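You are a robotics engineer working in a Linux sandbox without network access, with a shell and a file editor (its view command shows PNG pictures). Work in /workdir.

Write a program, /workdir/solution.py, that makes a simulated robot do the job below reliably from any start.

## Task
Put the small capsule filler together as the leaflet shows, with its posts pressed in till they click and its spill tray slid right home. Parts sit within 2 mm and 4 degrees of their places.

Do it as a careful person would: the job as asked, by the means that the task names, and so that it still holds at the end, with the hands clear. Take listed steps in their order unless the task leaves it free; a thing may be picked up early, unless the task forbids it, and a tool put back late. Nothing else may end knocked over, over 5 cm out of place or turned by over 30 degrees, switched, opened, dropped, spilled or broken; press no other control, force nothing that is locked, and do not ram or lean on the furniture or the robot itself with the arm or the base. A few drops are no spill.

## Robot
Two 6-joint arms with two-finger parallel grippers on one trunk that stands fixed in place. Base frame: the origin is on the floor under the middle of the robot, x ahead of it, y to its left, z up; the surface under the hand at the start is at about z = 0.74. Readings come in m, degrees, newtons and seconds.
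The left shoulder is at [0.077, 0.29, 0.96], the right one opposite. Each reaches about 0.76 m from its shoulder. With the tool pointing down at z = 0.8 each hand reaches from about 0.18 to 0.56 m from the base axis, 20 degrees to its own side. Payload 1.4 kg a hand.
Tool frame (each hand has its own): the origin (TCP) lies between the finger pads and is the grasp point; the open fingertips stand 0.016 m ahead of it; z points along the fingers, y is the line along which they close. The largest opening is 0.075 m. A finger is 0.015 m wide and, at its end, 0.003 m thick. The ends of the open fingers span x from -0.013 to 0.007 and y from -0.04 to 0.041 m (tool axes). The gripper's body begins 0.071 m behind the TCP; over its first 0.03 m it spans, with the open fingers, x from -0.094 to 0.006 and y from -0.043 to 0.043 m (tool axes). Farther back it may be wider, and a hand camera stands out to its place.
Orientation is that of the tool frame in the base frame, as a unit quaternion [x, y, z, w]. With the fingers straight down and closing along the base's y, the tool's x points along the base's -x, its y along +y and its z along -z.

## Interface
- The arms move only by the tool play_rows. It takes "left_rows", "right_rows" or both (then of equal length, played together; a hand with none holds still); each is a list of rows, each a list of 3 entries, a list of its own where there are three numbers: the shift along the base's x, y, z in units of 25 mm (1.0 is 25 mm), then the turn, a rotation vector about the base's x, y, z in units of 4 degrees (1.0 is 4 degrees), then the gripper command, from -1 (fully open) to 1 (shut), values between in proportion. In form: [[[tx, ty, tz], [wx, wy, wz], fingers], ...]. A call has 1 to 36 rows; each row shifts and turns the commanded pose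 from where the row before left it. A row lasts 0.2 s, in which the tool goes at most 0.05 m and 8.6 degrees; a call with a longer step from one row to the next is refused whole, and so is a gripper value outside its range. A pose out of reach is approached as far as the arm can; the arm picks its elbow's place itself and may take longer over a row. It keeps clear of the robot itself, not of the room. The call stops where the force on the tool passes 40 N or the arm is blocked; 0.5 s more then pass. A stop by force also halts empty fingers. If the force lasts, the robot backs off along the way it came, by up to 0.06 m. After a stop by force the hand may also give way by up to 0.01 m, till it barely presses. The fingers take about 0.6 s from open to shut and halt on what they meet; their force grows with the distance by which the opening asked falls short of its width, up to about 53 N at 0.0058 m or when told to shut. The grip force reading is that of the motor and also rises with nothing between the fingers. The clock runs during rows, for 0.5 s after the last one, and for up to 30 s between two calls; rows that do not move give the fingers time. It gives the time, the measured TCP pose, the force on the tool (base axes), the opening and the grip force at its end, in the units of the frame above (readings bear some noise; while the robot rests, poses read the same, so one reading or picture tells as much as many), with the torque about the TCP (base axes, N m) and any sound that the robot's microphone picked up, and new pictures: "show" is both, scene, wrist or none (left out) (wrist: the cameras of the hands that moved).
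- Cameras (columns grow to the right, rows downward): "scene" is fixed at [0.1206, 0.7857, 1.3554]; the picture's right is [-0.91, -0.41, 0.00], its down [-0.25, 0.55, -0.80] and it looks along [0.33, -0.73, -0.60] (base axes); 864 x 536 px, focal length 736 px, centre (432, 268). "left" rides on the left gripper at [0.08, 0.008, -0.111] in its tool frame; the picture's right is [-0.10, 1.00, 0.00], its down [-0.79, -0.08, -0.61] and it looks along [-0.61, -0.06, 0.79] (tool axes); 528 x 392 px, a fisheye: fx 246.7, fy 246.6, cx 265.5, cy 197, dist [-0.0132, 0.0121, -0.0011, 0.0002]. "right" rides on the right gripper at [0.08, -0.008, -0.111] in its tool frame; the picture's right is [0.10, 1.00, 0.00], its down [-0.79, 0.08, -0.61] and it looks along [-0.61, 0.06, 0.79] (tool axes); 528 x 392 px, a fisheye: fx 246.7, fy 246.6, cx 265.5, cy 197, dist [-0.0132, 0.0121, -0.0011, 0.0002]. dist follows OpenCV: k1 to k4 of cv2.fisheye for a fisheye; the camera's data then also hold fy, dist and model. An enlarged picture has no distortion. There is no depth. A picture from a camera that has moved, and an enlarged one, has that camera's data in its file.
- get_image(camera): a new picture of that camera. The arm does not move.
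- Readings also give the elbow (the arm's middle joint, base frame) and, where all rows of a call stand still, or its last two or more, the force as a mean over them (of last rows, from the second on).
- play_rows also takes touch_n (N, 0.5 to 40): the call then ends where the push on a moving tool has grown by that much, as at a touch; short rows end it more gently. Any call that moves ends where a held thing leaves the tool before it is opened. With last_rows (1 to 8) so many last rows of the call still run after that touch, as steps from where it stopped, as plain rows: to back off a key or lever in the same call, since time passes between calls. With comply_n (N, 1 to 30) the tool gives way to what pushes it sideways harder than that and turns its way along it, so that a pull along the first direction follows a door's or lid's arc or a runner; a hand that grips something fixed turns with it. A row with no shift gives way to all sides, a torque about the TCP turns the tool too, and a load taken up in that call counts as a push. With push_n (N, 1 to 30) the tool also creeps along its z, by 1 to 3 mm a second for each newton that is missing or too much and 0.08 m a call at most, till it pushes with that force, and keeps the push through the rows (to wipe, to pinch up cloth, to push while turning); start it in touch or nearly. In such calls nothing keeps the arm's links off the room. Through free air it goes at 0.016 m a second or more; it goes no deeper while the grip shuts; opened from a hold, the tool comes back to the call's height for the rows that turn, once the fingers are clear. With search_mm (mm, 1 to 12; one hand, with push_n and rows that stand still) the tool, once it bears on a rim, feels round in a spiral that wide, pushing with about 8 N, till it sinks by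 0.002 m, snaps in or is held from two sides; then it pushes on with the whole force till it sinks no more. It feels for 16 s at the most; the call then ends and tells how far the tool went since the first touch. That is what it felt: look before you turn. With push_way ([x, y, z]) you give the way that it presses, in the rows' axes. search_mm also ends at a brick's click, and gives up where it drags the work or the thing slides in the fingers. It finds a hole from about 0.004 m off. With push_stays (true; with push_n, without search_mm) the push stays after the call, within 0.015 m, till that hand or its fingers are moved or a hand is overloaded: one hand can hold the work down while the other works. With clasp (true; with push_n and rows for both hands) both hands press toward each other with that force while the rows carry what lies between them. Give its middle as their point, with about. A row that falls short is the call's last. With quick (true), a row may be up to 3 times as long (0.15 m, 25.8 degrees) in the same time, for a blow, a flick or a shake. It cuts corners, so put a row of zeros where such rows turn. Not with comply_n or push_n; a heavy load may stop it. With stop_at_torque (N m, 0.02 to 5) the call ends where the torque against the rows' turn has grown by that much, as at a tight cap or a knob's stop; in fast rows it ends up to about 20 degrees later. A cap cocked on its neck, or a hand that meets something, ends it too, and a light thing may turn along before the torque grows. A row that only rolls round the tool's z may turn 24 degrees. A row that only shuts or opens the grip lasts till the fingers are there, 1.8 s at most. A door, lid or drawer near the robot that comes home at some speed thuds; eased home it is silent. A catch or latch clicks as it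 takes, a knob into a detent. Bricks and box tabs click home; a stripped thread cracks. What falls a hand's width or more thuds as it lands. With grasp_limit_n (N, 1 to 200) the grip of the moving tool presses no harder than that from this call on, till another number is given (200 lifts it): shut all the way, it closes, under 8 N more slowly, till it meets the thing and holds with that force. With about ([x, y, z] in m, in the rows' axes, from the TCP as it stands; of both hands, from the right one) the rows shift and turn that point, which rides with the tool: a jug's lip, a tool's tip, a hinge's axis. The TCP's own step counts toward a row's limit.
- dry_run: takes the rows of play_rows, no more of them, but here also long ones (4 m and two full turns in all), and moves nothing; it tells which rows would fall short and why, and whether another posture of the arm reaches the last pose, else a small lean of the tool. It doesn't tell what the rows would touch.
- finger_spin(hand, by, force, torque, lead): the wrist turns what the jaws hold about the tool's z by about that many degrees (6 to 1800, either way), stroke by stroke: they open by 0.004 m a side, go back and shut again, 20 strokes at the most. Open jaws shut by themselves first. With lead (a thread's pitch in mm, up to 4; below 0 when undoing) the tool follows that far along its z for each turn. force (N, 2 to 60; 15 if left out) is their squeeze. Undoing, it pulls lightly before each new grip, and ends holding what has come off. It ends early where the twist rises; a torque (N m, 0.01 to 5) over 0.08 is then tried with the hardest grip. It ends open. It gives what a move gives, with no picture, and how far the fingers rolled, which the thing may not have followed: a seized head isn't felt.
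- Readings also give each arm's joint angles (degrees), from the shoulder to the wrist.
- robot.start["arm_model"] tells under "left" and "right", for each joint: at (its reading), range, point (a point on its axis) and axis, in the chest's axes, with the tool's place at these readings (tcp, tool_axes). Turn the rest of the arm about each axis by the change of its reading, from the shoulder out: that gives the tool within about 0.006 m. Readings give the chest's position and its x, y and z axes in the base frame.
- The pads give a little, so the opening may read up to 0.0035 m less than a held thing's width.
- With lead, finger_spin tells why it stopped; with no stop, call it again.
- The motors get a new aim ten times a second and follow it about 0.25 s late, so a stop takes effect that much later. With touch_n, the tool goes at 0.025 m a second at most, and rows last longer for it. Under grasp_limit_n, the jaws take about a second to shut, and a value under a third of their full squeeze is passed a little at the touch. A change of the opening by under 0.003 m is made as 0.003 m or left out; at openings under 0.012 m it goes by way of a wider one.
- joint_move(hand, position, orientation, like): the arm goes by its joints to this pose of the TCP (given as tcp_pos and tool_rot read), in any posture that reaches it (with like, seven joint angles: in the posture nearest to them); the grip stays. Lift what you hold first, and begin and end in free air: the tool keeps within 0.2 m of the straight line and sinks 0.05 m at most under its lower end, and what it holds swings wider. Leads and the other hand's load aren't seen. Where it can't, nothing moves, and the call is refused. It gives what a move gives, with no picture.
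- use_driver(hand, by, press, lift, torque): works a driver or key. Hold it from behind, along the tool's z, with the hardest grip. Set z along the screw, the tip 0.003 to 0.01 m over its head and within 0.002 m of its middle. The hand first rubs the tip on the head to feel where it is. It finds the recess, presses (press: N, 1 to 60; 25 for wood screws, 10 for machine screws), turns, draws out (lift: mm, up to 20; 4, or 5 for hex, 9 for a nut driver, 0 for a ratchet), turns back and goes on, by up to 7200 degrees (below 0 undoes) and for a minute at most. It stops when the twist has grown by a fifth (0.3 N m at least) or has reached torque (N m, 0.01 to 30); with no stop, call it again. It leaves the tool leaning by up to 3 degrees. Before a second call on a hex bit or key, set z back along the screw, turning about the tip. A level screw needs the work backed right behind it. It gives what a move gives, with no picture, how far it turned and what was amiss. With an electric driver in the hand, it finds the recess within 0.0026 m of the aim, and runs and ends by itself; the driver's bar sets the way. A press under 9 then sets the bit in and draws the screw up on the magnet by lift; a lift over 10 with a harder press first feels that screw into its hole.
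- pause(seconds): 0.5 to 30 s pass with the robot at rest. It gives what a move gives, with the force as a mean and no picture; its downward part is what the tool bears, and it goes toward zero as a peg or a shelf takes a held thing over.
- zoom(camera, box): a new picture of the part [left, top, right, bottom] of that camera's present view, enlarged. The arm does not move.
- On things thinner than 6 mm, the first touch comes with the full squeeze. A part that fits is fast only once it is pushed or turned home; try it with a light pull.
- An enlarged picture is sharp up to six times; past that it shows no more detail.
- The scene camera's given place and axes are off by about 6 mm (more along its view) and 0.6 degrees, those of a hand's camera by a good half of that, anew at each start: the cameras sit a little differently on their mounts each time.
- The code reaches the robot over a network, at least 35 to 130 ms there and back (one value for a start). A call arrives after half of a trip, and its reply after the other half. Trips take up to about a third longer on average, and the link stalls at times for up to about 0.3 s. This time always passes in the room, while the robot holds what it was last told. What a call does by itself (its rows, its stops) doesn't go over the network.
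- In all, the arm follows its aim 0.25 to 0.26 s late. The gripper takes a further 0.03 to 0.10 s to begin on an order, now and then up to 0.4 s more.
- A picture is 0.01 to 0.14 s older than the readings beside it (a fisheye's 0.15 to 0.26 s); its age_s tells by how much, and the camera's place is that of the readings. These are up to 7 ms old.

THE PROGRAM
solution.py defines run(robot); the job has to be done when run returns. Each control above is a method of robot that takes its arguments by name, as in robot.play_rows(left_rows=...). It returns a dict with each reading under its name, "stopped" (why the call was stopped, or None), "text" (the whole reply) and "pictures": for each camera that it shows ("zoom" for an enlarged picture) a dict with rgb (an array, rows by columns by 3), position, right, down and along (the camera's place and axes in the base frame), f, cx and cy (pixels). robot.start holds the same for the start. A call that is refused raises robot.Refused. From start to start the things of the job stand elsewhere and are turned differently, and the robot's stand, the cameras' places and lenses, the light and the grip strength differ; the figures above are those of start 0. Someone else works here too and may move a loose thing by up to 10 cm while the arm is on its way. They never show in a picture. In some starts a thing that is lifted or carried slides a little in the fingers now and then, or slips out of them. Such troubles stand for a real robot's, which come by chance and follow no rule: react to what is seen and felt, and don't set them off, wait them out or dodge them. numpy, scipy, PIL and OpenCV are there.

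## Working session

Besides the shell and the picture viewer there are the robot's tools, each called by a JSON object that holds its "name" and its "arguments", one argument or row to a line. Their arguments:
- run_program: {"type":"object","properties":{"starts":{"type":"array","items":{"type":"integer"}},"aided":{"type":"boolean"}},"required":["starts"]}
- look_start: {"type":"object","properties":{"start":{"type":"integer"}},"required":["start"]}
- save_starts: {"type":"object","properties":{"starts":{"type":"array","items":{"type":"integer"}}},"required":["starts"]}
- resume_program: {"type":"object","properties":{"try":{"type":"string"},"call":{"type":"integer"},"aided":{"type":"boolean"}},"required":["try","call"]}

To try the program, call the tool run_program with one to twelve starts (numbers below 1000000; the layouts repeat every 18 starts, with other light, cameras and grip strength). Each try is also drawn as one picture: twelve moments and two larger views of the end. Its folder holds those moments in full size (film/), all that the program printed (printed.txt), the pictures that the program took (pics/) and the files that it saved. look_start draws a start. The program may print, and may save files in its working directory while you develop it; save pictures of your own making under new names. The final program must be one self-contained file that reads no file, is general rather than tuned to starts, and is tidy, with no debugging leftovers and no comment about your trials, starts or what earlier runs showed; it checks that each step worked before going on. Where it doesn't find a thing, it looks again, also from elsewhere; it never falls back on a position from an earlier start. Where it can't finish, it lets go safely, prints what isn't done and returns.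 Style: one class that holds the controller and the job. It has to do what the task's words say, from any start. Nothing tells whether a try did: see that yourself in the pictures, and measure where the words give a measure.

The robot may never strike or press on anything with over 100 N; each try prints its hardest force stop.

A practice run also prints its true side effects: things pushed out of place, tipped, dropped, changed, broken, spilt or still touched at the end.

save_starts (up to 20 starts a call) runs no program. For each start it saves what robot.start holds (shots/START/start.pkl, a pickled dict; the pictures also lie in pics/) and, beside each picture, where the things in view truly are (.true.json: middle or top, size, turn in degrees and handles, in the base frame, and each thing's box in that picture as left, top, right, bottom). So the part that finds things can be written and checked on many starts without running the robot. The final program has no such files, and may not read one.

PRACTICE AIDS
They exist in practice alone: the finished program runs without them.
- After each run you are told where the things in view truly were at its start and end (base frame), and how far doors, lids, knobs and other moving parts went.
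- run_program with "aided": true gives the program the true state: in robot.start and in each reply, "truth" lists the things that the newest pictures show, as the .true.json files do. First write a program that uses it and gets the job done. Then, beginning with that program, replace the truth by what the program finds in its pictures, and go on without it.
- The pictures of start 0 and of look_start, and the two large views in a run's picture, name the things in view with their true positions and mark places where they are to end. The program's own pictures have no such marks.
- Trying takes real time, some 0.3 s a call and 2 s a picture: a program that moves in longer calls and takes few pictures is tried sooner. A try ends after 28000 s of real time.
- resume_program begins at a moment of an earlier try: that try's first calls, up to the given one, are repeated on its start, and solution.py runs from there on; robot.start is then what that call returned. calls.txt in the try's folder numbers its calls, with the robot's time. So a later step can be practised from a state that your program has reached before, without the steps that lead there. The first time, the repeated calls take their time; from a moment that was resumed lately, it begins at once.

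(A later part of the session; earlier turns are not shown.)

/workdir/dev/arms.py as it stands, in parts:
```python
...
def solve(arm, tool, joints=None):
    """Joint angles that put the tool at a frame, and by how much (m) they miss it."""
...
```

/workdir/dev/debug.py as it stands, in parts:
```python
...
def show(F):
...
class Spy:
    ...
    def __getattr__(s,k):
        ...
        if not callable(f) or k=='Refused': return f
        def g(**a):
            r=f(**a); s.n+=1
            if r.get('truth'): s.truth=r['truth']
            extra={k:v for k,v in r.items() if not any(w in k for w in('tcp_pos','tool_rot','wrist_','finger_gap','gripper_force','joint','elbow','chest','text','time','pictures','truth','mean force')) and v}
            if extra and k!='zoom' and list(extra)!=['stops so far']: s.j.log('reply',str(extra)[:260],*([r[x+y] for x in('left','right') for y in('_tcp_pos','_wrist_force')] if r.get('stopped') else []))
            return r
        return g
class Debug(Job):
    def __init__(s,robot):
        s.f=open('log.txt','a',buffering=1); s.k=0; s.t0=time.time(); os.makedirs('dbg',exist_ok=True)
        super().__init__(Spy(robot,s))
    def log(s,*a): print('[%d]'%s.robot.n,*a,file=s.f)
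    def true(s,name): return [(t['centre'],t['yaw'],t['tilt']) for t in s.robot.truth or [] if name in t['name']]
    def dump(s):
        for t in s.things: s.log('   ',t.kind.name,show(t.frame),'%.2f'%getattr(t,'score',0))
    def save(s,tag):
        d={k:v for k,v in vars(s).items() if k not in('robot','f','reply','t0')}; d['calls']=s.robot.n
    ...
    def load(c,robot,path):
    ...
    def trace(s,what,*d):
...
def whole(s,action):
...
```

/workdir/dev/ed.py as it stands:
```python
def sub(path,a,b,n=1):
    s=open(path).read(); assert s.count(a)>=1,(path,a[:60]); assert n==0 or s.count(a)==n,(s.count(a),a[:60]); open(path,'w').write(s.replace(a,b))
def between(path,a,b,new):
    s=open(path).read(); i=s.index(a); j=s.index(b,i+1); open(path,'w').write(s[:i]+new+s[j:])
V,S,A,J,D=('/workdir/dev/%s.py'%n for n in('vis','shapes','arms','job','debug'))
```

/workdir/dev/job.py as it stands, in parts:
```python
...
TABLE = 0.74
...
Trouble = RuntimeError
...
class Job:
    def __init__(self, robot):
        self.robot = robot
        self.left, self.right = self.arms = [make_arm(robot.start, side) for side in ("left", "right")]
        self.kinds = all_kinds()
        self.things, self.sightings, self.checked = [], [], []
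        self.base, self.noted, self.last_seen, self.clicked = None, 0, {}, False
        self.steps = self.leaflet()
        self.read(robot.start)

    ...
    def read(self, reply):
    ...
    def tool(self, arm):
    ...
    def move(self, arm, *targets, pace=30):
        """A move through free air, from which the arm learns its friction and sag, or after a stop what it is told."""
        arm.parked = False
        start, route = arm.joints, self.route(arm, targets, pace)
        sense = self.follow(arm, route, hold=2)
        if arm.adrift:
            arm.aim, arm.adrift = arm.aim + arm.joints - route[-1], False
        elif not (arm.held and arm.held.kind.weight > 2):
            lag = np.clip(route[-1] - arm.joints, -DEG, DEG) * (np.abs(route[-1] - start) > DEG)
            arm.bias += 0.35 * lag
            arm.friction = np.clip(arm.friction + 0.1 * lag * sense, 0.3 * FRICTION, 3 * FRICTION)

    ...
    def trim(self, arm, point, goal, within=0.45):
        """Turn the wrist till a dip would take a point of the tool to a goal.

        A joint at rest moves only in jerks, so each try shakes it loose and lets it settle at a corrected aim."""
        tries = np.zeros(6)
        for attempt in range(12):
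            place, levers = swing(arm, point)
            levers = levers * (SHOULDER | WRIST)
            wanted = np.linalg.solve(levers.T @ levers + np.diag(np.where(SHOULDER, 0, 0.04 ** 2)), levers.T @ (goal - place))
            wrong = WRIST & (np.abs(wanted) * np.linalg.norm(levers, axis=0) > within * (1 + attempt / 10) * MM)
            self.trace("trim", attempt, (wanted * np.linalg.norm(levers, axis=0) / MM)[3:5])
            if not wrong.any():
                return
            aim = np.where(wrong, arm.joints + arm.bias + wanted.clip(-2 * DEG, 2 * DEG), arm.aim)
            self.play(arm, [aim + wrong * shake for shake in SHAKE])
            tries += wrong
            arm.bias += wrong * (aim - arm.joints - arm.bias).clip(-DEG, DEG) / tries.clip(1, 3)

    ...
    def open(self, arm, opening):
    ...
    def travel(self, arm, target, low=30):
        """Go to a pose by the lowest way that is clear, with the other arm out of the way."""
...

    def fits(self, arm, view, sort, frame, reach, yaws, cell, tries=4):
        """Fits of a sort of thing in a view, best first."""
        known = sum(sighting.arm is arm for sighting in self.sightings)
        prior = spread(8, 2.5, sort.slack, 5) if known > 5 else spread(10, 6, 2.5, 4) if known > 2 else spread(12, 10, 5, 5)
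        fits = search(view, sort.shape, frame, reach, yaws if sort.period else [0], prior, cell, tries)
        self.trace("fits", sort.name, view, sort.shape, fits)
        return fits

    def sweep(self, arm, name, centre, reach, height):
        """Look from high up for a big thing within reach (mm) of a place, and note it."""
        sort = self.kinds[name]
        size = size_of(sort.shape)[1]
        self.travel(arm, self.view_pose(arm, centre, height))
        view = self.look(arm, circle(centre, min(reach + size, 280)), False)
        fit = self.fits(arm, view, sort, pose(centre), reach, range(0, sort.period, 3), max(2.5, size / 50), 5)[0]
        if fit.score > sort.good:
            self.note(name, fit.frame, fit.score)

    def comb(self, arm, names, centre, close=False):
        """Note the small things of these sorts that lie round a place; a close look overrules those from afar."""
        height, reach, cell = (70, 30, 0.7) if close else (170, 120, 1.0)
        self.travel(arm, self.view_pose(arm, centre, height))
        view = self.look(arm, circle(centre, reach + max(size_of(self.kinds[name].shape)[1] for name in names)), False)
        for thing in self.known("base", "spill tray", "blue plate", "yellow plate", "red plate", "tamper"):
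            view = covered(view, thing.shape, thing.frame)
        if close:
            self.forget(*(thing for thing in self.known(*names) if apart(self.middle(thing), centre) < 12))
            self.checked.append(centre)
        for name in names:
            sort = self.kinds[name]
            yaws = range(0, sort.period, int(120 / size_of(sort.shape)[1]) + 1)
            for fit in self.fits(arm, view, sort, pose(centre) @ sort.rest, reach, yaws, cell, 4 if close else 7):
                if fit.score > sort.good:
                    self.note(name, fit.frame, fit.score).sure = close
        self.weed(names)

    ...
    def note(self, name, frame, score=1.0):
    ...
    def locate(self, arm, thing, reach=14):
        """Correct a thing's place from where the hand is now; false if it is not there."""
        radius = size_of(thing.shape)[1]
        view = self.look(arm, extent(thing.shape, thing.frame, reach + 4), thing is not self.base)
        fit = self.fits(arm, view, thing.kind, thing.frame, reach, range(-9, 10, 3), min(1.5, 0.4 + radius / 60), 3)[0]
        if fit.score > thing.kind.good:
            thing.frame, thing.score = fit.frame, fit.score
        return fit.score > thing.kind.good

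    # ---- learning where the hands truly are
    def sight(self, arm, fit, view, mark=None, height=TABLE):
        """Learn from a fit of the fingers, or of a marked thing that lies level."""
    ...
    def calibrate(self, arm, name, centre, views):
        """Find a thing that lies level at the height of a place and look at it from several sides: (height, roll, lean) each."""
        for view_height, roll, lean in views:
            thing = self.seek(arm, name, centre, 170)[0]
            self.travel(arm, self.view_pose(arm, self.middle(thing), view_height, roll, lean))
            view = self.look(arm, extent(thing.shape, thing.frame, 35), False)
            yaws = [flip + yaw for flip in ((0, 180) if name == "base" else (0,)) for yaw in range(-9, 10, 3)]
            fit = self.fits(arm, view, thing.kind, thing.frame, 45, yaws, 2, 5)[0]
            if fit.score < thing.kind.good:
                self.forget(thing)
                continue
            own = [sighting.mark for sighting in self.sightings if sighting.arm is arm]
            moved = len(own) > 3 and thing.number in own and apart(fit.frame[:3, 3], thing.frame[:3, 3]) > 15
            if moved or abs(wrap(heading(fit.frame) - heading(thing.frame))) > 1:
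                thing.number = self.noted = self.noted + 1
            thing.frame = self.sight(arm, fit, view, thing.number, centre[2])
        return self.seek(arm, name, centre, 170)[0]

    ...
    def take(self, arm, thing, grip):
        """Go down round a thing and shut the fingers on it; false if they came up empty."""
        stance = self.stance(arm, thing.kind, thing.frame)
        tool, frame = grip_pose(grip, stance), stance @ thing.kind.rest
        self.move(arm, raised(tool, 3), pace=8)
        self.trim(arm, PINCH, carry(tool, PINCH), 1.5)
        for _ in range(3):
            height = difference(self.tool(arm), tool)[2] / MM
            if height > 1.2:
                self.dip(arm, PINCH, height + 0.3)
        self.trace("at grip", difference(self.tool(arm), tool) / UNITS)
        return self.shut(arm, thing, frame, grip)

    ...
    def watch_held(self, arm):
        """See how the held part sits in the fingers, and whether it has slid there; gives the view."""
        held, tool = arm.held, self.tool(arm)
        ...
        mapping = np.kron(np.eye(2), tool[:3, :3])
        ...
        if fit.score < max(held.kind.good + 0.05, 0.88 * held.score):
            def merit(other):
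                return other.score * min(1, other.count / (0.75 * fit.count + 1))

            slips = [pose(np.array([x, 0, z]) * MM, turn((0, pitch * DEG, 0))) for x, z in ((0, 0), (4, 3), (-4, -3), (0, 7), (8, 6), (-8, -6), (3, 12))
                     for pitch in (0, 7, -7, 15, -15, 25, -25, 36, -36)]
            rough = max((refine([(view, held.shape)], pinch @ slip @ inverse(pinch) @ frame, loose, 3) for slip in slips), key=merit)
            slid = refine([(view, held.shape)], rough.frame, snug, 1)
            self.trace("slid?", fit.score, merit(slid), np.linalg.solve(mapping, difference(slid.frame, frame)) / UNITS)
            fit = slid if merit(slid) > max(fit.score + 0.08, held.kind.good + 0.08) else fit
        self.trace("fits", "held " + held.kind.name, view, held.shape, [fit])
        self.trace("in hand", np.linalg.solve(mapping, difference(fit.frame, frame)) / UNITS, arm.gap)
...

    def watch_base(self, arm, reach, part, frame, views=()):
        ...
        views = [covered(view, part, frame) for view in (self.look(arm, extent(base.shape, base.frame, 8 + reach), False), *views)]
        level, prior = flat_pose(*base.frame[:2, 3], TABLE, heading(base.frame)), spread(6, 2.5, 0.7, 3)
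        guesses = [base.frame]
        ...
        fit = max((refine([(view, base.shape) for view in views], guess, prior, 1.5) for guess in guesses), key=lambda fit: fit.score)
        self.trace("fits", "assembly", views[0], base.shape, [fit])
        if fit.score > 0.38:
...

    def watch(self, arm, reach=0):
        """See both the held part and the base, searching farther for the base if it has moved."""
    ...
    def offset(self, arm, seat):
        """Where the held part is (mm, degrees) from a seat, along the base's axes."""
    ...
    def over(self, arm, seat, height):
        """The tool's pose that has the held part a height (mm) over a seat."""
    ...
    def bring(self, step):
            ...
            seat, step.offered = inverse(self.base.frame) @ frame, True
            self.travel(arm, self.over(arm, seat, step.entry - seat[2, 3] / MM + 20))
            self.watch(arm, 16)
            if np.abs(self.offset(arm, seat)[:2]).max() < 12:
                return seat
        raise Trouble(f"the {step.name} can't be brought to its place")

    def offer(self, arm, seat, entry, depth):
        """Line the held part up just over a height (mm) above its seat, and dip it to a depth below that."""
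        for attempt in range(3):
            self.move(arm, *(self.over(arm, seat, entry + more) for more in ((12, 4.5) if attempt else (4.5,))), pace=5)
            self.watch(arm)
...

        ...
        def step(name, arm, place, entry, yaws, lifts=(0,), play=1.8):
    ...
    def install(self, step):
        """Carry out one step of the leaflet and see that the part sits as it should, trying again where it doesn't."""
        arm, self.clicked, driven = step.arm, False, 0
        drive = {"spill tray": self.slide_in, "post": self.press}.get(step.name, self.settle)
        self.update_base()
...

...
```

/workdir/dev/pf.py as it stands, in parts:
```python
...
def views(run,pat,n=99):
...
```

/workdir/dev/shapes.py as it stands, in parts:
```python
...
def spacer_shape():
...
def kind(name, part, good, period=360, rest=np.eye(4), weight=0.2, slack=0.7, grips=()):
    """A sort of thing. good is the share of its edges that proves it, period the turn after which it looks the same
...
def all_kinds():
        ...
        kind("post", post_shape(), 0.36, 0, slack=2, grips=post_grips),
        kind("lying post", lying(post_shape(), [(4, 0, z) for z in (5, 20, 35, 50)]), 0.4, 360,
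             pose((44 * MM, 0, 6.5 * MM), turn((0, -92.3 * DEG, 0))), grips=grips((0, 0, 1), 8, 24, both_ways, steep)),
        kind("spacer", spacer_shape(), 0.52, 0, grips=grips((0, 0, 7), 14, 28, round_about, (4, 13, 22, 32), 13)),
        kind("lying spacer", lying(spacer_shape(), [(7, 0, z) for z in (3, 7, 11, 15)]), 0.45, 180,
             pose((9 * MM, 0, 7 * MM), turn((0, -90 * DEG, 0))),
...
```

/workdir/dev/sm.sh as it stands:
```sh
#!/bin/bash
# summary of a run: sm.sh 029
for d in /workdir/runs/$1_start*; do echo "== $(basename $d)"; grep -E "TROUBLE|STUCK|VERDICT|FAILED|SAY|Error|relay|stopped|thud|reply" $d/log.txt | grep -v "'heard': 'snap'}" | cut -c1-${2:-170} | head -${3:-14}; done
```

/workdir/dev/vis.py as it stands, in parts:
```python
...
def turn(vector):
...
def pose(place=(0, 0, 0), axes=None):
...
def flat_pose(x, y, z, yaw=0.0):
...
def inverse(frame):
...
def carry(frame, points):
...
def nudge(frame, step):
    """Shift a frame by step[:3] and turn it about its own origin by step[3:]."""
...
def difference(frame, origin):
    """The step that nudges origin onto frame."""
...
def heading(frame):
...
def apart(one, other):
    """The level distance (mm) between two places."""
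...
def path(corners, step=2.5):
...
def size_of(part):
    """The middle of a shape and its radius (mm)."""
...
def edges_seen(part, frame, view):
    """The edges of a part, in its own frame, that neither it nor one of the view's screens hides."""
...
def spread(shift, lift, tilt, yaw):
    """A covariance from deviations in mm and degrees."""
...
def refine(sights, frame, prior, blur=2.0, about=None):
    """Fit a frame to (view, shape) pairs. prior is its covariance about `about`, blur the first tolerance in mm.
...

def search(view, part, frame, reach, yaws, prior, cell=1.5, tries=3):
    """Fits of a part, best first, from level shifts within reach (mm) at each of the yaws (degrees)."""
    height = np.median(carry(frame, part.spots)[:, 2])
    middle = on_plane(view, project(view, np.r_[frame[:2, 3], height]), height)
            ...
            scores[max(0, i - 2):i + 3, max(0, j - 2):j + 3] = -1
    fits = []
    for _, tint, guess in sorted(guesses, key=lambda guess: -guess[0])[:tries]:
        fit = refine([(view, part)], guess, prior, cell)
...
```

View /workdir/pics/m.png

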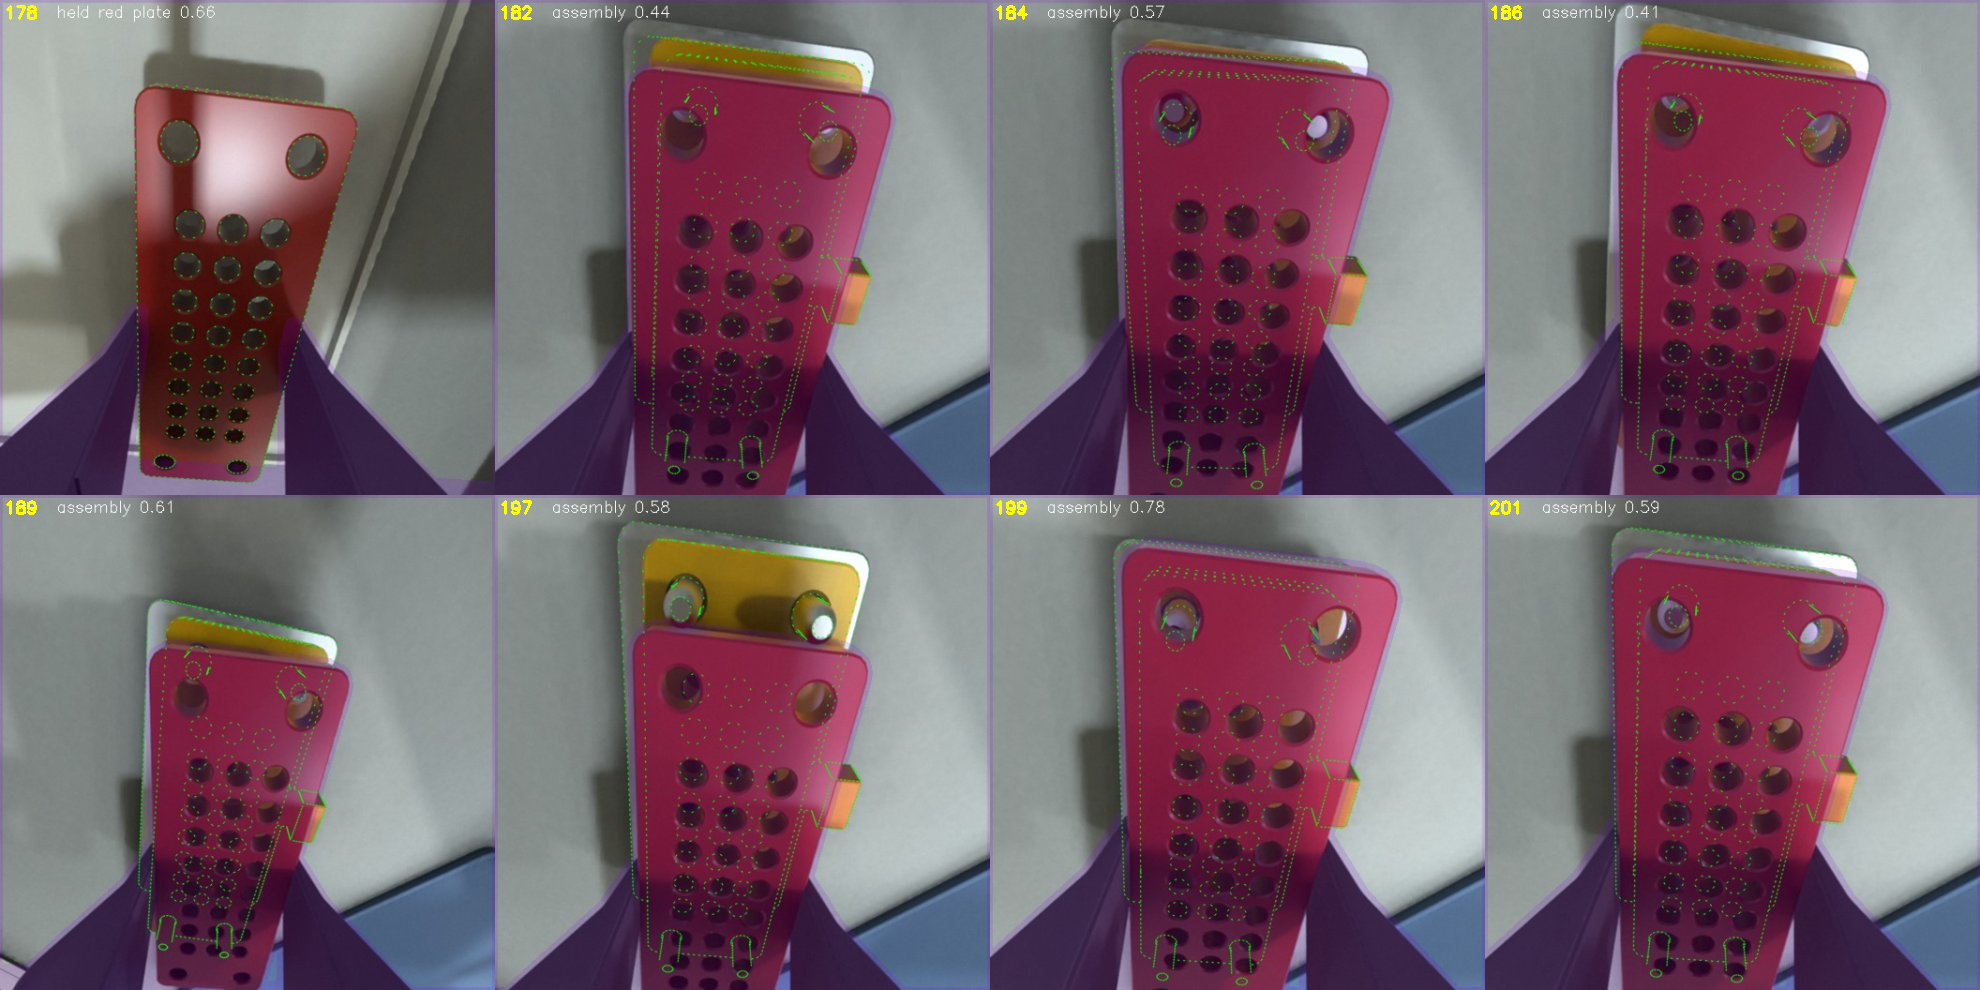

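```bash
cd /workdir/dev; python3 - <<'E'
import pickle,glob,sys
sys.path.insert(0,'.')
from debug import *
for f in sorted(glob.glob('../runs/029_*/step[1589].state')+glob.glob('../runs/029_*/step1[12].state')):
    d=pickle.load(open(f,'rb')); print(f[8:],[a.bias/DEG for a in d['arms']])
E
```

```text
029_start10/step1.state [array([ 0.03, -0.33, -0.18,  0.06,  0.08, -0.01]), array([-0.04,  0.02, -0.2 , -0.22, -0.04,  0.05])]
029_start10/step5.state [array([-0.27, -0.6 ,  0.07,  0.16,  0.04, -0.41]), array([-0.04,  0.02, -0.2 , -0.22, -0.04,  0.05])]
029_start10/step8.state [array([-0.11, -0.63,  0.13,  0.46,  0.27, -0.16]), array([-0.04,  0.02, -0.2 , -0.22, -0.04,  0.05])]
029_start11/step1.state [array([-0.1 , -0.26,  0.34, -0.29, -0.14, -0.18]), array([ 0.04,  0.26, -0.4 ,  0.02,  0.04,  0.03])]
029_start11/step11.state [array([-0.24, -0.21,  0.4 , -0.07,  0.12, -0.64]), array([-0.04,  0.05, -0.16,  0.02,  0.06, -0.03])]
029_start11/step12.state [array([-0.24, -0.21,  0.4 , -0.07,  0.12, -0.64]), array([-0.1 , -0.18, -0.04,  0.07,  0.01, -0.08])]
029_start11/step5.state [array([-0.22, -0.2 ,  0.75, -0.76, -0.04, -0.35]), array([ 0.04,  0.26, -0.4 ,  0.02,  0.04,  0.03])]
029_start11/step8.state [array([-0.24, -0.08,  0.51, -0.67, -0.22, -0.51]), array([ 0.04,  0.26, -0.4 ,  0.02,  0.04,  0.03])]
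029_start11/step9.state [array([-0.26,  0.27,  0.17,  0.52,  0.18, -0.62]), array([ 0.04,  0.26, -0.4 ,  0.02,  0.04,  0.03])]
029_start16/step1.state [array([ 0.01,  0.05, -0.22,  0.25,  0.09,  0.14]), array([-0.04,  0.03,  0.01, -0.19, -0.08, -0.11])]
029_start16/step11.state [array([ 0.12, -0.36,  0.14,  0.16, -0.1 ,  0.15]), array([-0.  , -0.19,  0.41, -0.54,  0.04, -0.07])]
029_start16/step12.state [array([ 0.12, -0.36,  0.14,  0.16, -0.1 ,  0.15]), array([-0.01, -0.2 ,  0.35, -0.39,  0.04, -0.16])]
029_start16/step5.state [array([ 0.12, -0.22,  0.22, -0.06,  0.06, -0.03]), array([-0.04,  0.03,  0.01, -0.19, -0.08, -0.11])]
029_start16/step8.state [array([ 0.12, -0.24,  0.21,  0.03, -0.09,  0.01]), array([-0.04,  0.03,  0.01, -0.19, -0.08, -0.11])]
029_start16/step9.state [array([ 0.11, -0.28,  0.45, -0.12, -0.29,  0.1 ]), array([-0.04,  0.03,  0.01, -0.19, -0.08, -0.11])]
029_start17/step1.state [array([ 0.05,  0.01, -0.08, -0.01,  0.08,  0.19]), array([ 0.01,  0.23, -0.1 , -0.25, -0.06,  0.31])]
029_start17/step11.state [array([-0.43, -0.03, -0.1 ,  0.07, -0.01, -0.14]), array([ 0.06, -0.06, -0.03, -0.06,  0.1 ,  0.29])]
029_start17/step12.state [array([-0.43, -0.03, -0.1 ,  0.07, -0.01, -0.14]), array([ 0.03,  0.01, -0.24,  0.01, -0.01,  0.37])]
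029_start17/step5.state [array([-0.13, -0.54,  0.34, -0.16,  0.13,  0.17]), array([ 0.01,  0.23, -0.1 , -0.25, -0.06,  0.31])]
029_start17/step8.state [array([-0.17, -0.77,  0.58, -0.59, -0.16,  0.02]), array([ 0.01,  0.23, -0.1 , -0.25, -0.06,  0.31])]
029_start17/step9.state [array([-0.17, -0.14, -0.27,  0.59,  0.12, -0.08]), array([ 0.01,  0.23, -0.1 , -0.25, -0.06,  0.31])]
029_start3/step1.state [array([ 0.15, -0.06, -0.31,  0.14,  0.03,  0.17]), array([-0.01, -0.27,  0.12, -0.12,  0.04,  0.11])]
029_start3/step11.state [array([ 0.04, -0.16, -0.13,  0.26, -0.01,  0.18]), array([ 0.02, -0.25,  0.36, -0.23, -0.12,  0.11])]
029_start3/step12.state [array([ 0.04, -0.16, -0.13,  0.26, -0.01,  0.18]), array([ 0.04, -0.68,  0.94, -0.57,  0.02,  0.05])]
029_start3/step5.state [array([ 0.1 , -0.21, -0.24,  0.22, -0.04,  0.17]), array([-0.01, -0.27,  0.12, -0.12,  0.04,  0.11])]
029_start3/step8.state [array([ 0.08, -0.3 ,  0.04,  0.25, -0.04,  0.12]), array([-0.01, -0.27,  0.12, -0.12,  0.04,  0.11])]
029_start3/step9.state [array([ 0.05, -0.29, -0.07,  0.14,  0.02,  0.25]), array([-0.01, -0.27,  0.12, -0.12,  0.04,  0.11])]
029_start9/step1.state [array([ 0.14, -0.14, -0.01, -0.16,  0.18,  0.2 ]), array([ 0.13, -0.06, -0.68,  0.39,  0.04,  0.37])]
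029_start9/step11.state [array([ 0.18, -0.15,  0.09,  0.16,  0.1 ,  0.24]), array([ 0.05, -0.13,  0.  , -0.08,  0.31,  0.15])]
029_start9/step12.state [array([ 0.18, -0.15,  0.09,  0.16,  0.1 ,  0.24]), array([ 0.06, -0.31, -0.32,  0.33,  0.27,  0.24])]
029_start9/step5.state [array([ 0.07,  0.06, -0.27,  0.1 ,  0.14,  0.08]), array([ 0.13, -0.06, -0.68,  0.39,  0.04,  0.37])]
029_start9/step8.state [array([ 0.22, -0.17,  0.29, -0.51,  0.22,  0.12]), array([ 0.13, -0.06, -0.68,  0.39,  0.04,  0.37])]
029_start9/step9.state [array([ 0.07,  0.07,  0.08,  0.3 , -0.05,  0.11]), array([ 0.13, -0.06, -0.68,  0.39,  0.04,  0.37])]
```

```bash
cd /workdir/dev; python3 - <<'E'
from ed import *
# --- vis
between(V,"def search(","    height = np.median(",'''def best_fit(fits):
    """The fit with the best score, unless it owes that to few edges being in sight."""
    most = max(fit.count for fit in fits)
    return max(fits, key=lambda fit: fit.score * min(1, fit.count / (0.75 * most + 1)))


def propped(view, part, frame):
    """Frames that look much like a level one from a view, but have all or one side of the part up on something."""
    middle = pose(carry(frame, size_of(part)[0]))
    ray = (view.camera - middle)[:3, 3] / (view.camera - middle)[2, 3] * MM
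    tilts = [sense * np.cross(axis, UP) * 10 * MM / length for axis, length in zip(frame[:3, :3].T, np.ptp(part.points, axis=0))
             for sense in (1, -1) if abs(axis[2]) < 0.5 and length > 30 * MM]
    return [pose(10 * ray) @ frame] + [nudge(middle, np.r_[5 * ray, tilt]) @ inverse(middle) @ frame for tilt in tilts]


def search(view, part, frame, reach, yaws, prior, cell=1.5, tries=3, enough=0.0):
    """Fits of a part, best first, from level shifts within reach (mm) at each of the yaws (degrees).

    If none has enough of a score, the part is also tried propped up."""
''')
s=open(V).read(); i=s.index("    fits = []\n    for _, tint, guess in sorted")
s=s[:i]+'''
    def fitted(guess, tint, prior):
        rough = refine([(view, part)], guess, prior, max(cell, size_of(part)[1] / 17))
        fit = best_fit([refine([(view, part)], start, prior, cell, guess) for start in (guess, rough.frame)])
        fit.score *= min(0.4 + 1.5 * tint, 1) * min(1, fit.count / (0.4 * len(edges_seen(part, fit.frame, view)) + 1))
        return fit

    guesses = sorted(guesses, key=lambda guess: -guess[0])[:tries]
    fits = [fitted(guess, tint, prior) for _, tint, guess in guesses]
    if max(fit.score for fit in fits) < enough:
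        for k, (_, tint, guess) in enumerate(guesses[:3]):
            other = max((fitted(start, tint, spread(8, 4, 4, 5)) for start in propped(view, part, guess)), key=lambda fit: fit.score)
            fits[k] = other if other.score > fits[k].score + 0.06 else fits[k]
    return sorted(fits, key=lambda fit: -fit.score)
'''
open(V,'w').write(s)
sub(S,'kind("spacer", spacer_shape(), 0.52,','kind("spacer", spacer_shape(), 0.47,')
sub(S,'for z in (3, 7, 11, 15)]), 0.45, 180,','for z in (3, 7, 11, 15)]), 0.52, 180,')
sub(S,'for z in (5, 20, 35, 50)]), 0.4, 360,','for z in (5, 20, 35, 50)]), 0.46, 360,')
# --- job
sub(J,"self.base, self.noted, self.last_seen, self.clicked = None, 0, {}, False","self.base, self.noted, self.last_seen, self.clicked, self.strictness = None, 0, {}, False, 1.0")
sub(J,"            arm.bias += 0.35 * lag\n","            arm.bias = np.clip(arm.bias + 0.35 * lag, -1.5 * DEG, 1.5 * DEG)\n")
sub(J,"        tries = np.zeros(6)\n        for attempt in range(12):","        tries, bias = np.zeros(6), arm.bias.copy()\n        for attempt in range(9):")
sub(J,'''            if not wrong.any():
                return
            aim = np.where(wrong, arm.joints + arm.bias + wanted''','''            if not wrong.any():
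                arm.bias = bias.clip(-1.5 * DEG, 1.5 * DEG)
                return
            aim = np.where(wrong, arm.joints + bias + wanted''')
sub(J,"            arm.bias += wrong * (aim - arm.joints - arm.bias).clip(-DEG, DEG) / tries.clip(1, 3)","            bias = np.clip(bias + wrong * (aim - arm.joints - bias).clip(-DEG, DEG) / tries.clip(1, 3), -2 * DEG, 2 * DEG)")
between(J,"    def fits(","    def sweep(",'''    def fits(self, arm, view, sort, frame, reach, yaws, cell, tries=4, share=1.0):
        """The fits of a sort of thing in a view that reach a share of the score that proves it, best first."""
        known = sum(sighting.arm is arm for sighting in self.sightings)
        prior = spread(8, 2.5, sort.slack, 5) if known > 5 else spread(10, 6, 2.5, 4) if known > 2 else spread(12, 10, 5, 5)
        enough = sort.good + 0.12 if self.last_seen and sort.name not in ("base", "racked post", "post") else 0
        fits = search(view, sort.shape, frame, reach, yaws if sort.period else [0], prior, cell, tries, enough)
        self.trace("fits", sort.name, view, sort.shape, fits)
        return [fit for fit in fits if fit.score > sort.good * share * self.strictness]

''')
sub(J,'''        fit = self.fits(arm, view, sort, pose(centre), reach, range(0, sort.period, 3), max(2.5, size / 50), 5)[0]
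        if fit.score > sort.good:
            self.note(name, fit.frame, fit.score)
''','''        for fit in self.fits(arm, view, sort, pose(centre), reach, range(0, sort.period, 3), max(2.5, size / 50), 5)[:1]:
            self.note(name, fit.frame, fit.score)
''')
sub(J,'''cell, 4 if close else 7):
                if fit.score > sort.good:
                    self.note(name, fit.frame, fit.score).sure = close
''','''cell, 4 if close else 7, 1 if close else 0.86):
                self.note(name, fit.frame, fit.score).sure = close
''')
sub(J,"            self.checked = []\n            raise Trouble(f\"the {name} was not found\")","            self.checked, self.strictness = [], max(0.75, self.strictness - 0.08)\n            raise Trouble(f\"the {name} was not found\")")
sub(J,'''        fit = self.fits(arm, view, thing.kind, thing.frame, reach, range(-9, 10, 3), min(1.5, 0.4 + radius / 60), 3)[0]
        if fit.score > thing.kind.good:
            thing.frame, thing.score = fit.frame, fit.score
        return fit.score > thing.kind.good
''','''        fits = self.fits(arm, view, thing.kind, thing.frame, reach, range(-9, 10, 3), min(1.5, 0.4 + radius / 60), 3)
        if fits:
            thing.frame, thing.score = fits[0].frame, fits[0].score
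        return bool(fits)
''')
sub(J,'''            fit = self.fits(arm, view, thing.kind, thing.frame, 45, yaws, 2, 5)[0]
            if fit.score < thing.kind.good:
''','''            fit = next(iter(self.fits(arm, view, thing.kind, thing.frame, 45, yaws, 2, 5)), None)
            if fit is None:
''')
between(J,"        level, prior = flat_pose(*base.frame[:2, 3], TABLE","        self.trace(\"fits\", \"assembly\"",'''        sights = [(view, base.shape) for view in views]
        if reach:
            level, prior = flat_pose(*base.frame[:2, 3], TABLE, heading(base.frame)), spread(6, 1.5, 0.6, 3)
            found = search(views[0], base.shape, level, reach, range(-6, 7, 3) if reach < 40 else range(-45, 46, 3), prior, 1.5, 2)
            fit = best_fit([refine(sights, guess.frame, prior, 1.5, level) for guess in found + [base]])
        else:
            fit = refine(sights, base.frame, spread(1.2, 0.8, 0.4, 0.4), 1.5)
''')
sub(J,'''            self.travel(arm, self.over(arm, seat, step.entry - seat[2, 3] / MM + 20))
            self.watch(arm, 16)
            if np.abs(self.offset(arm, seat)[:2]).max() < 12:
                return seat
''','''            hover = self.over(arm, seat, step.entry - seat[2, 3] / MM + 20)
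            aside = hover[:3, :3] @ (-30, 22, 0) * (MM, MM, 0) * ("plate" in step.name)
            self.travel(arm, pose(aside) @ hover)
            self.watch(arm, 16)
            if apart(self.over(arm, seat, 0)[:3, 3], hover[:3, 3]) < 12:
                return seat
''')
sub(J,"for more in ((12, 4.5) if attempt else (4.5,))), pace=5)","for more in (12, 4.5)), pace=5)")
sub(J,"        for attempt in range(3):\n            self.move(arm, *(self.over","        for _ in range(3):\n            self.move(arm, *(self.over")
sub(J,"        arm, self.clicked, driven = step.arm, False, 0\n","        arm, self.clicked, self.strictness, driven = step.arm, False, 1.0, 0\n")
# watch_held uses best_fit
between(J,"            def merit(other):","        self.trace(\"fits\", \"held \"",'''            slips = [pose(np.array([x, 0, z]) * MM, turn((0, pitch * DEG, 0))) for x, z in ((0, 0), (4, 3), (-4, -3), (0, 7), (8, 6), (-8, -6), (3, 12))
                     for pitch in (0, 7, -7, 15, -15, 25, -25, 36, -36)]
            rough = best_fit([fit] + [refine([(view, held.shape)], pinch @ slip @ inverse(pinch) @ frame, loose, 3) for slip in slips])
            slid = best_fit([fit, refine([(view, held.shape)], rough.frame, snug, 1)])
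            self.trace("slid?", fit.score, slid.score, np.linalg.solve(mapping, difference(slid.frame, frame)) / UNITS)
            fit = slid if slid.score > max(fit.score, held.kind.good) + 0.08 else fit
''')
# --- debug: drop simulator
sub(D,'''        def g(**a):
            r=f(**a); s.n+=1
''','''        def g(**a):
            j=s.j; rows=[x for x in a if x.endswith('_rows')]
            if k=='play_rows' and getattr(j,'fuse',None) is not None:
                arm=j.left if rows[0][0]=='l' else j.right; R=a[rows[0]]
                if arm.held is not None and not arm.held.guided and any(np.abs(x[0]).max()>0.01 for x in R):
                    if j.fuse<len(R):
                        R=[list(x) for x in R[:j.fuse+2]]; j.fuse=None
                        for x in R[-2:]: x[2]=max(-1,1-2*(arm.held.gap+7)/75)
                        f(**{rows[0]:R}); r=f(**{rows[0]:[[[0,0,0],[0,0,0],1]]*4}); s.n+=2; r['stopped']='DROP (made by the test)'
                        T=[t for c in('scene',arm.side) for t in s.r.get_image(camera=c).get('truth') or []]; s.n+=2
                        key={'blue plate':'body','yellow plate':'middle','red plate':'capping','post':'guide post'}.get(arm.held.kind.part,arm.held.kind.part)
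                        j.log('DROPPED',arm.held.kind.name,'from',show(j.tool(arm)@arm.held.grip),{(tuple(t['centre']),t['yaw'],t['tilt']) for t in T if key in t['name'] and (key not in('guide post','spacer') or t['tilt'] or key=='spacer' and t['centre'][2]!=.768)})
                        return r
                    j.fuse-=len(R)
            r=f(**a); s.n+=1
''')
sub(D,"    def true(s,name)",'''    def install(s,step):
        p=getattr(s,'drops',{}).get(step.name.split()[-1],0)
        if p and s.rng.random()<p: s.fuse=int(s.rng.integers(3,30))
        super().install(step); s.fuse=None
    def true(s,name)''')
E
sed -i 's/TROUBLE|STUCK/TROUBLE|DROPPED|STUCK/' sm.sh
python3 -c "import debug"; cd ..; cat > solution.py <<'E'
import sys; sys.path.insert(0,'/workdir/dev')
from debug import *
@guard
def run(robot):
    s=Debug(robot); s.keep=1; s.rng=np.random.default_rng(int(os.getcwd().split('start')[-1])); s.drops=dict(tray=1,post=.6,spacer=.6,plate=.7,tamper=1)
    whole(s,s.assemble)
E
```

```text
(no output)
```

{"name": "run_program", "arguments": {
  "starts": [10,4],
  "aided": true
}}

```text
start 10: the program ran to its end; ended at 1606 s after 769 calls; force stops 0; side effects: none; picture: runs/030_start10/film.png
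truly, at the start (base frame, m): filler base middle [0.42, 0.036, 0.751], turned -38.0 degrees; spill tray middle [0.358, 0.338, 0.753], turned 13.0 degrees; spacer middle [0.341, 0.254, 0.753], turned 42.0 degrees; spacer middle [0.329, 0.173, 0.749], turned -118.0 degrees; spacer middle [0.296, 0.462, 0.753], turned 25.0 degrees; spacer middle [0.335, 0.456, 0.753], turned 34.0 degrees; narrow body plate middle [0.342, -0.201, 0.748], turned -70.0 degrees; narrow middle plate middle [0.419, -0.173, 0.748], turned -70.0 degrees; narrow capping plate middle [0.265, -0.229, 0.75], turned -70.0 degrees; narrow tamper middle [0.377, -0.341, 0.761], turned 65.0 degrees; guide post middle [0.456, 0.432, 0.777], turned -86.0 degrees; guide post middle [0.46, 0.376, 0.777], turned -86.0 degrees; guide post middle [0.463, 0.321, 0.777], turned -86.0 degrees; guide post middle [0.467, 0.265, 0.777], turned -86.0 degrees; plate tray middle [0.355, -0.235, 0.744], turned -70.0 degrees; post tray middle [0.377, 0.343, 0.747], turned -86.0 degrees
truly, at the end (base frame, m): filler base middle [0.351, 0.025, 0.751], turned -132.0 degrees; spill tray middle [0.341, 0.034, 0.765], turned -131.0 degrees; spacer middle [0.341, 0.255, 0.753], turned 42.0 degrees; spacer middle [0.298, 0.196, 0.749], turned -59.0 degrees; spacer middle [0.296, 0.462, 0.753], turned 25.0 degrees; spacer middle [0.335, 0.457, 0.753], turned 34.0 degrees; narrow body plate middle [0.342, -0.201, 0.748], turned -70.0 degrees; narrow middle plate middle [0.419, -0.173, 0.748], turned -70.0 degrees; narrow capping plate middle [0.265, -0.229, 0.75], turned -70.0 degrees; narrow tamper middle [0.303, -0.369, 0.761], turned 65.0 degrees; guide post middle [0.491, 0.411, 0.751], turned -89.0 degrees; guide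 post middle [0.38, 0.082, 0.78], turned -142.0 degrees; guide post middle [0.373, 0.332, 0.749], turned 152.0 degrees; guide post middle [0.298, -0.011, 0.78], turned -122.0 degrees; post tray middle [0.377, 0.343, 0.747], turned -86.0 degrees; plate tray middle [0.355, -0.235, 0.744], turned -70.0 degrees
FAILED the post could not be fitted

start 4: the program ran to its end; ended at 748 s after 407 calls; force stops 0; side effects: none; picture: runs/030_start4/film.png
truly, at the start (base frame, m): filler base middle [0.496, 0.051, 0.751], turned 7.0 degrees; spill tray middle [0.386, 0.368, 0.753], turned 50.0 degrees; spacer middle [0.455, 0.467, 0.749], turned -74.0 degrees; spacer middle [0.336, 0.197, 0.753], turned -106.0 degrees; spacer middle [0.36, 0.227, 0.753], turned -85.0 degrees; spacer middle [0.561, 0.274, 0.753], turned 94.0 degrees; narrow body plate middle [0.473, -0.169, 0.748], turned -81.0 degrees; narrow middle plate middle [0.554, -0.156, 0.748], turned -81.0 degrees; narrow capping plate middle [0.392, -0.181, 0.75], turned -81.0 degrees; narrow tamper middle [0.492, -0.291, 0.761], turned 9.0 degrees; guide post middle [0.534, 0.386, 0.777], turned -96.0 degrees; guide post middle [0.529, 0.331, 0.777], turned -96.0 degrees; guide post middle [0.523, 0.275, 0.777], turned -96.0 degrees; guide post middle [0.518, 0.219, 0.777], turned -96.0 degrees; post tray middle [0.441, 0.311, 0.747], turned -96.0 degrees; plate tray middle [0.479, -0.204, 0.744], turned -81.0 degrees
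truly, at the end (base frame, m): filler base middle [0.387, 0.038, 0.751], turned -134.0 degrees; spill tray middle [0.378, 0.047, 0.765], turned -134.0 degrees; spacer middle [0.455, 0.467, 0.749], turned -74.0 degrees; spacer middle [0.336, 0.197, 0.753], turned -106.0 degrees; spacer middle [0.359, 0.227, 0.753], turned -85.0 degrees; spacer middle [0.561, 0.275, 0.753], turned 94.0 degrees; narrow body plate middle [0.473, -0.169, 0.748], turned -81.0 degrees; narrow middle plate middle [0.554, -0.156, 0.748], turned -81.0 degrees; narrow capping plate middle [0.392, -0.181, 0.75], turned -81.0 degrees; narrow tamper middle [0.492, -0.291, 0.761], turned 9.0 degrees; guide post middle [0.356, -0.017, 0.78], turned -150.0 degrees; guide post middle [0.419, 0.094, 0.78], turned -149.0 degrees; guide post middle [0.445, 0.133, 0.745], turned -73.0 degrees; guide post middle [0.333, 0.005, 0.78], turned -128.0 degrees; post tray middle [0.441, 0.312, 0.747], turned -96.0 degrees; plate tray middle [0.479, -0.204, 0.744], turned -81.0 degrees
FAILED the post could not be fitted
```

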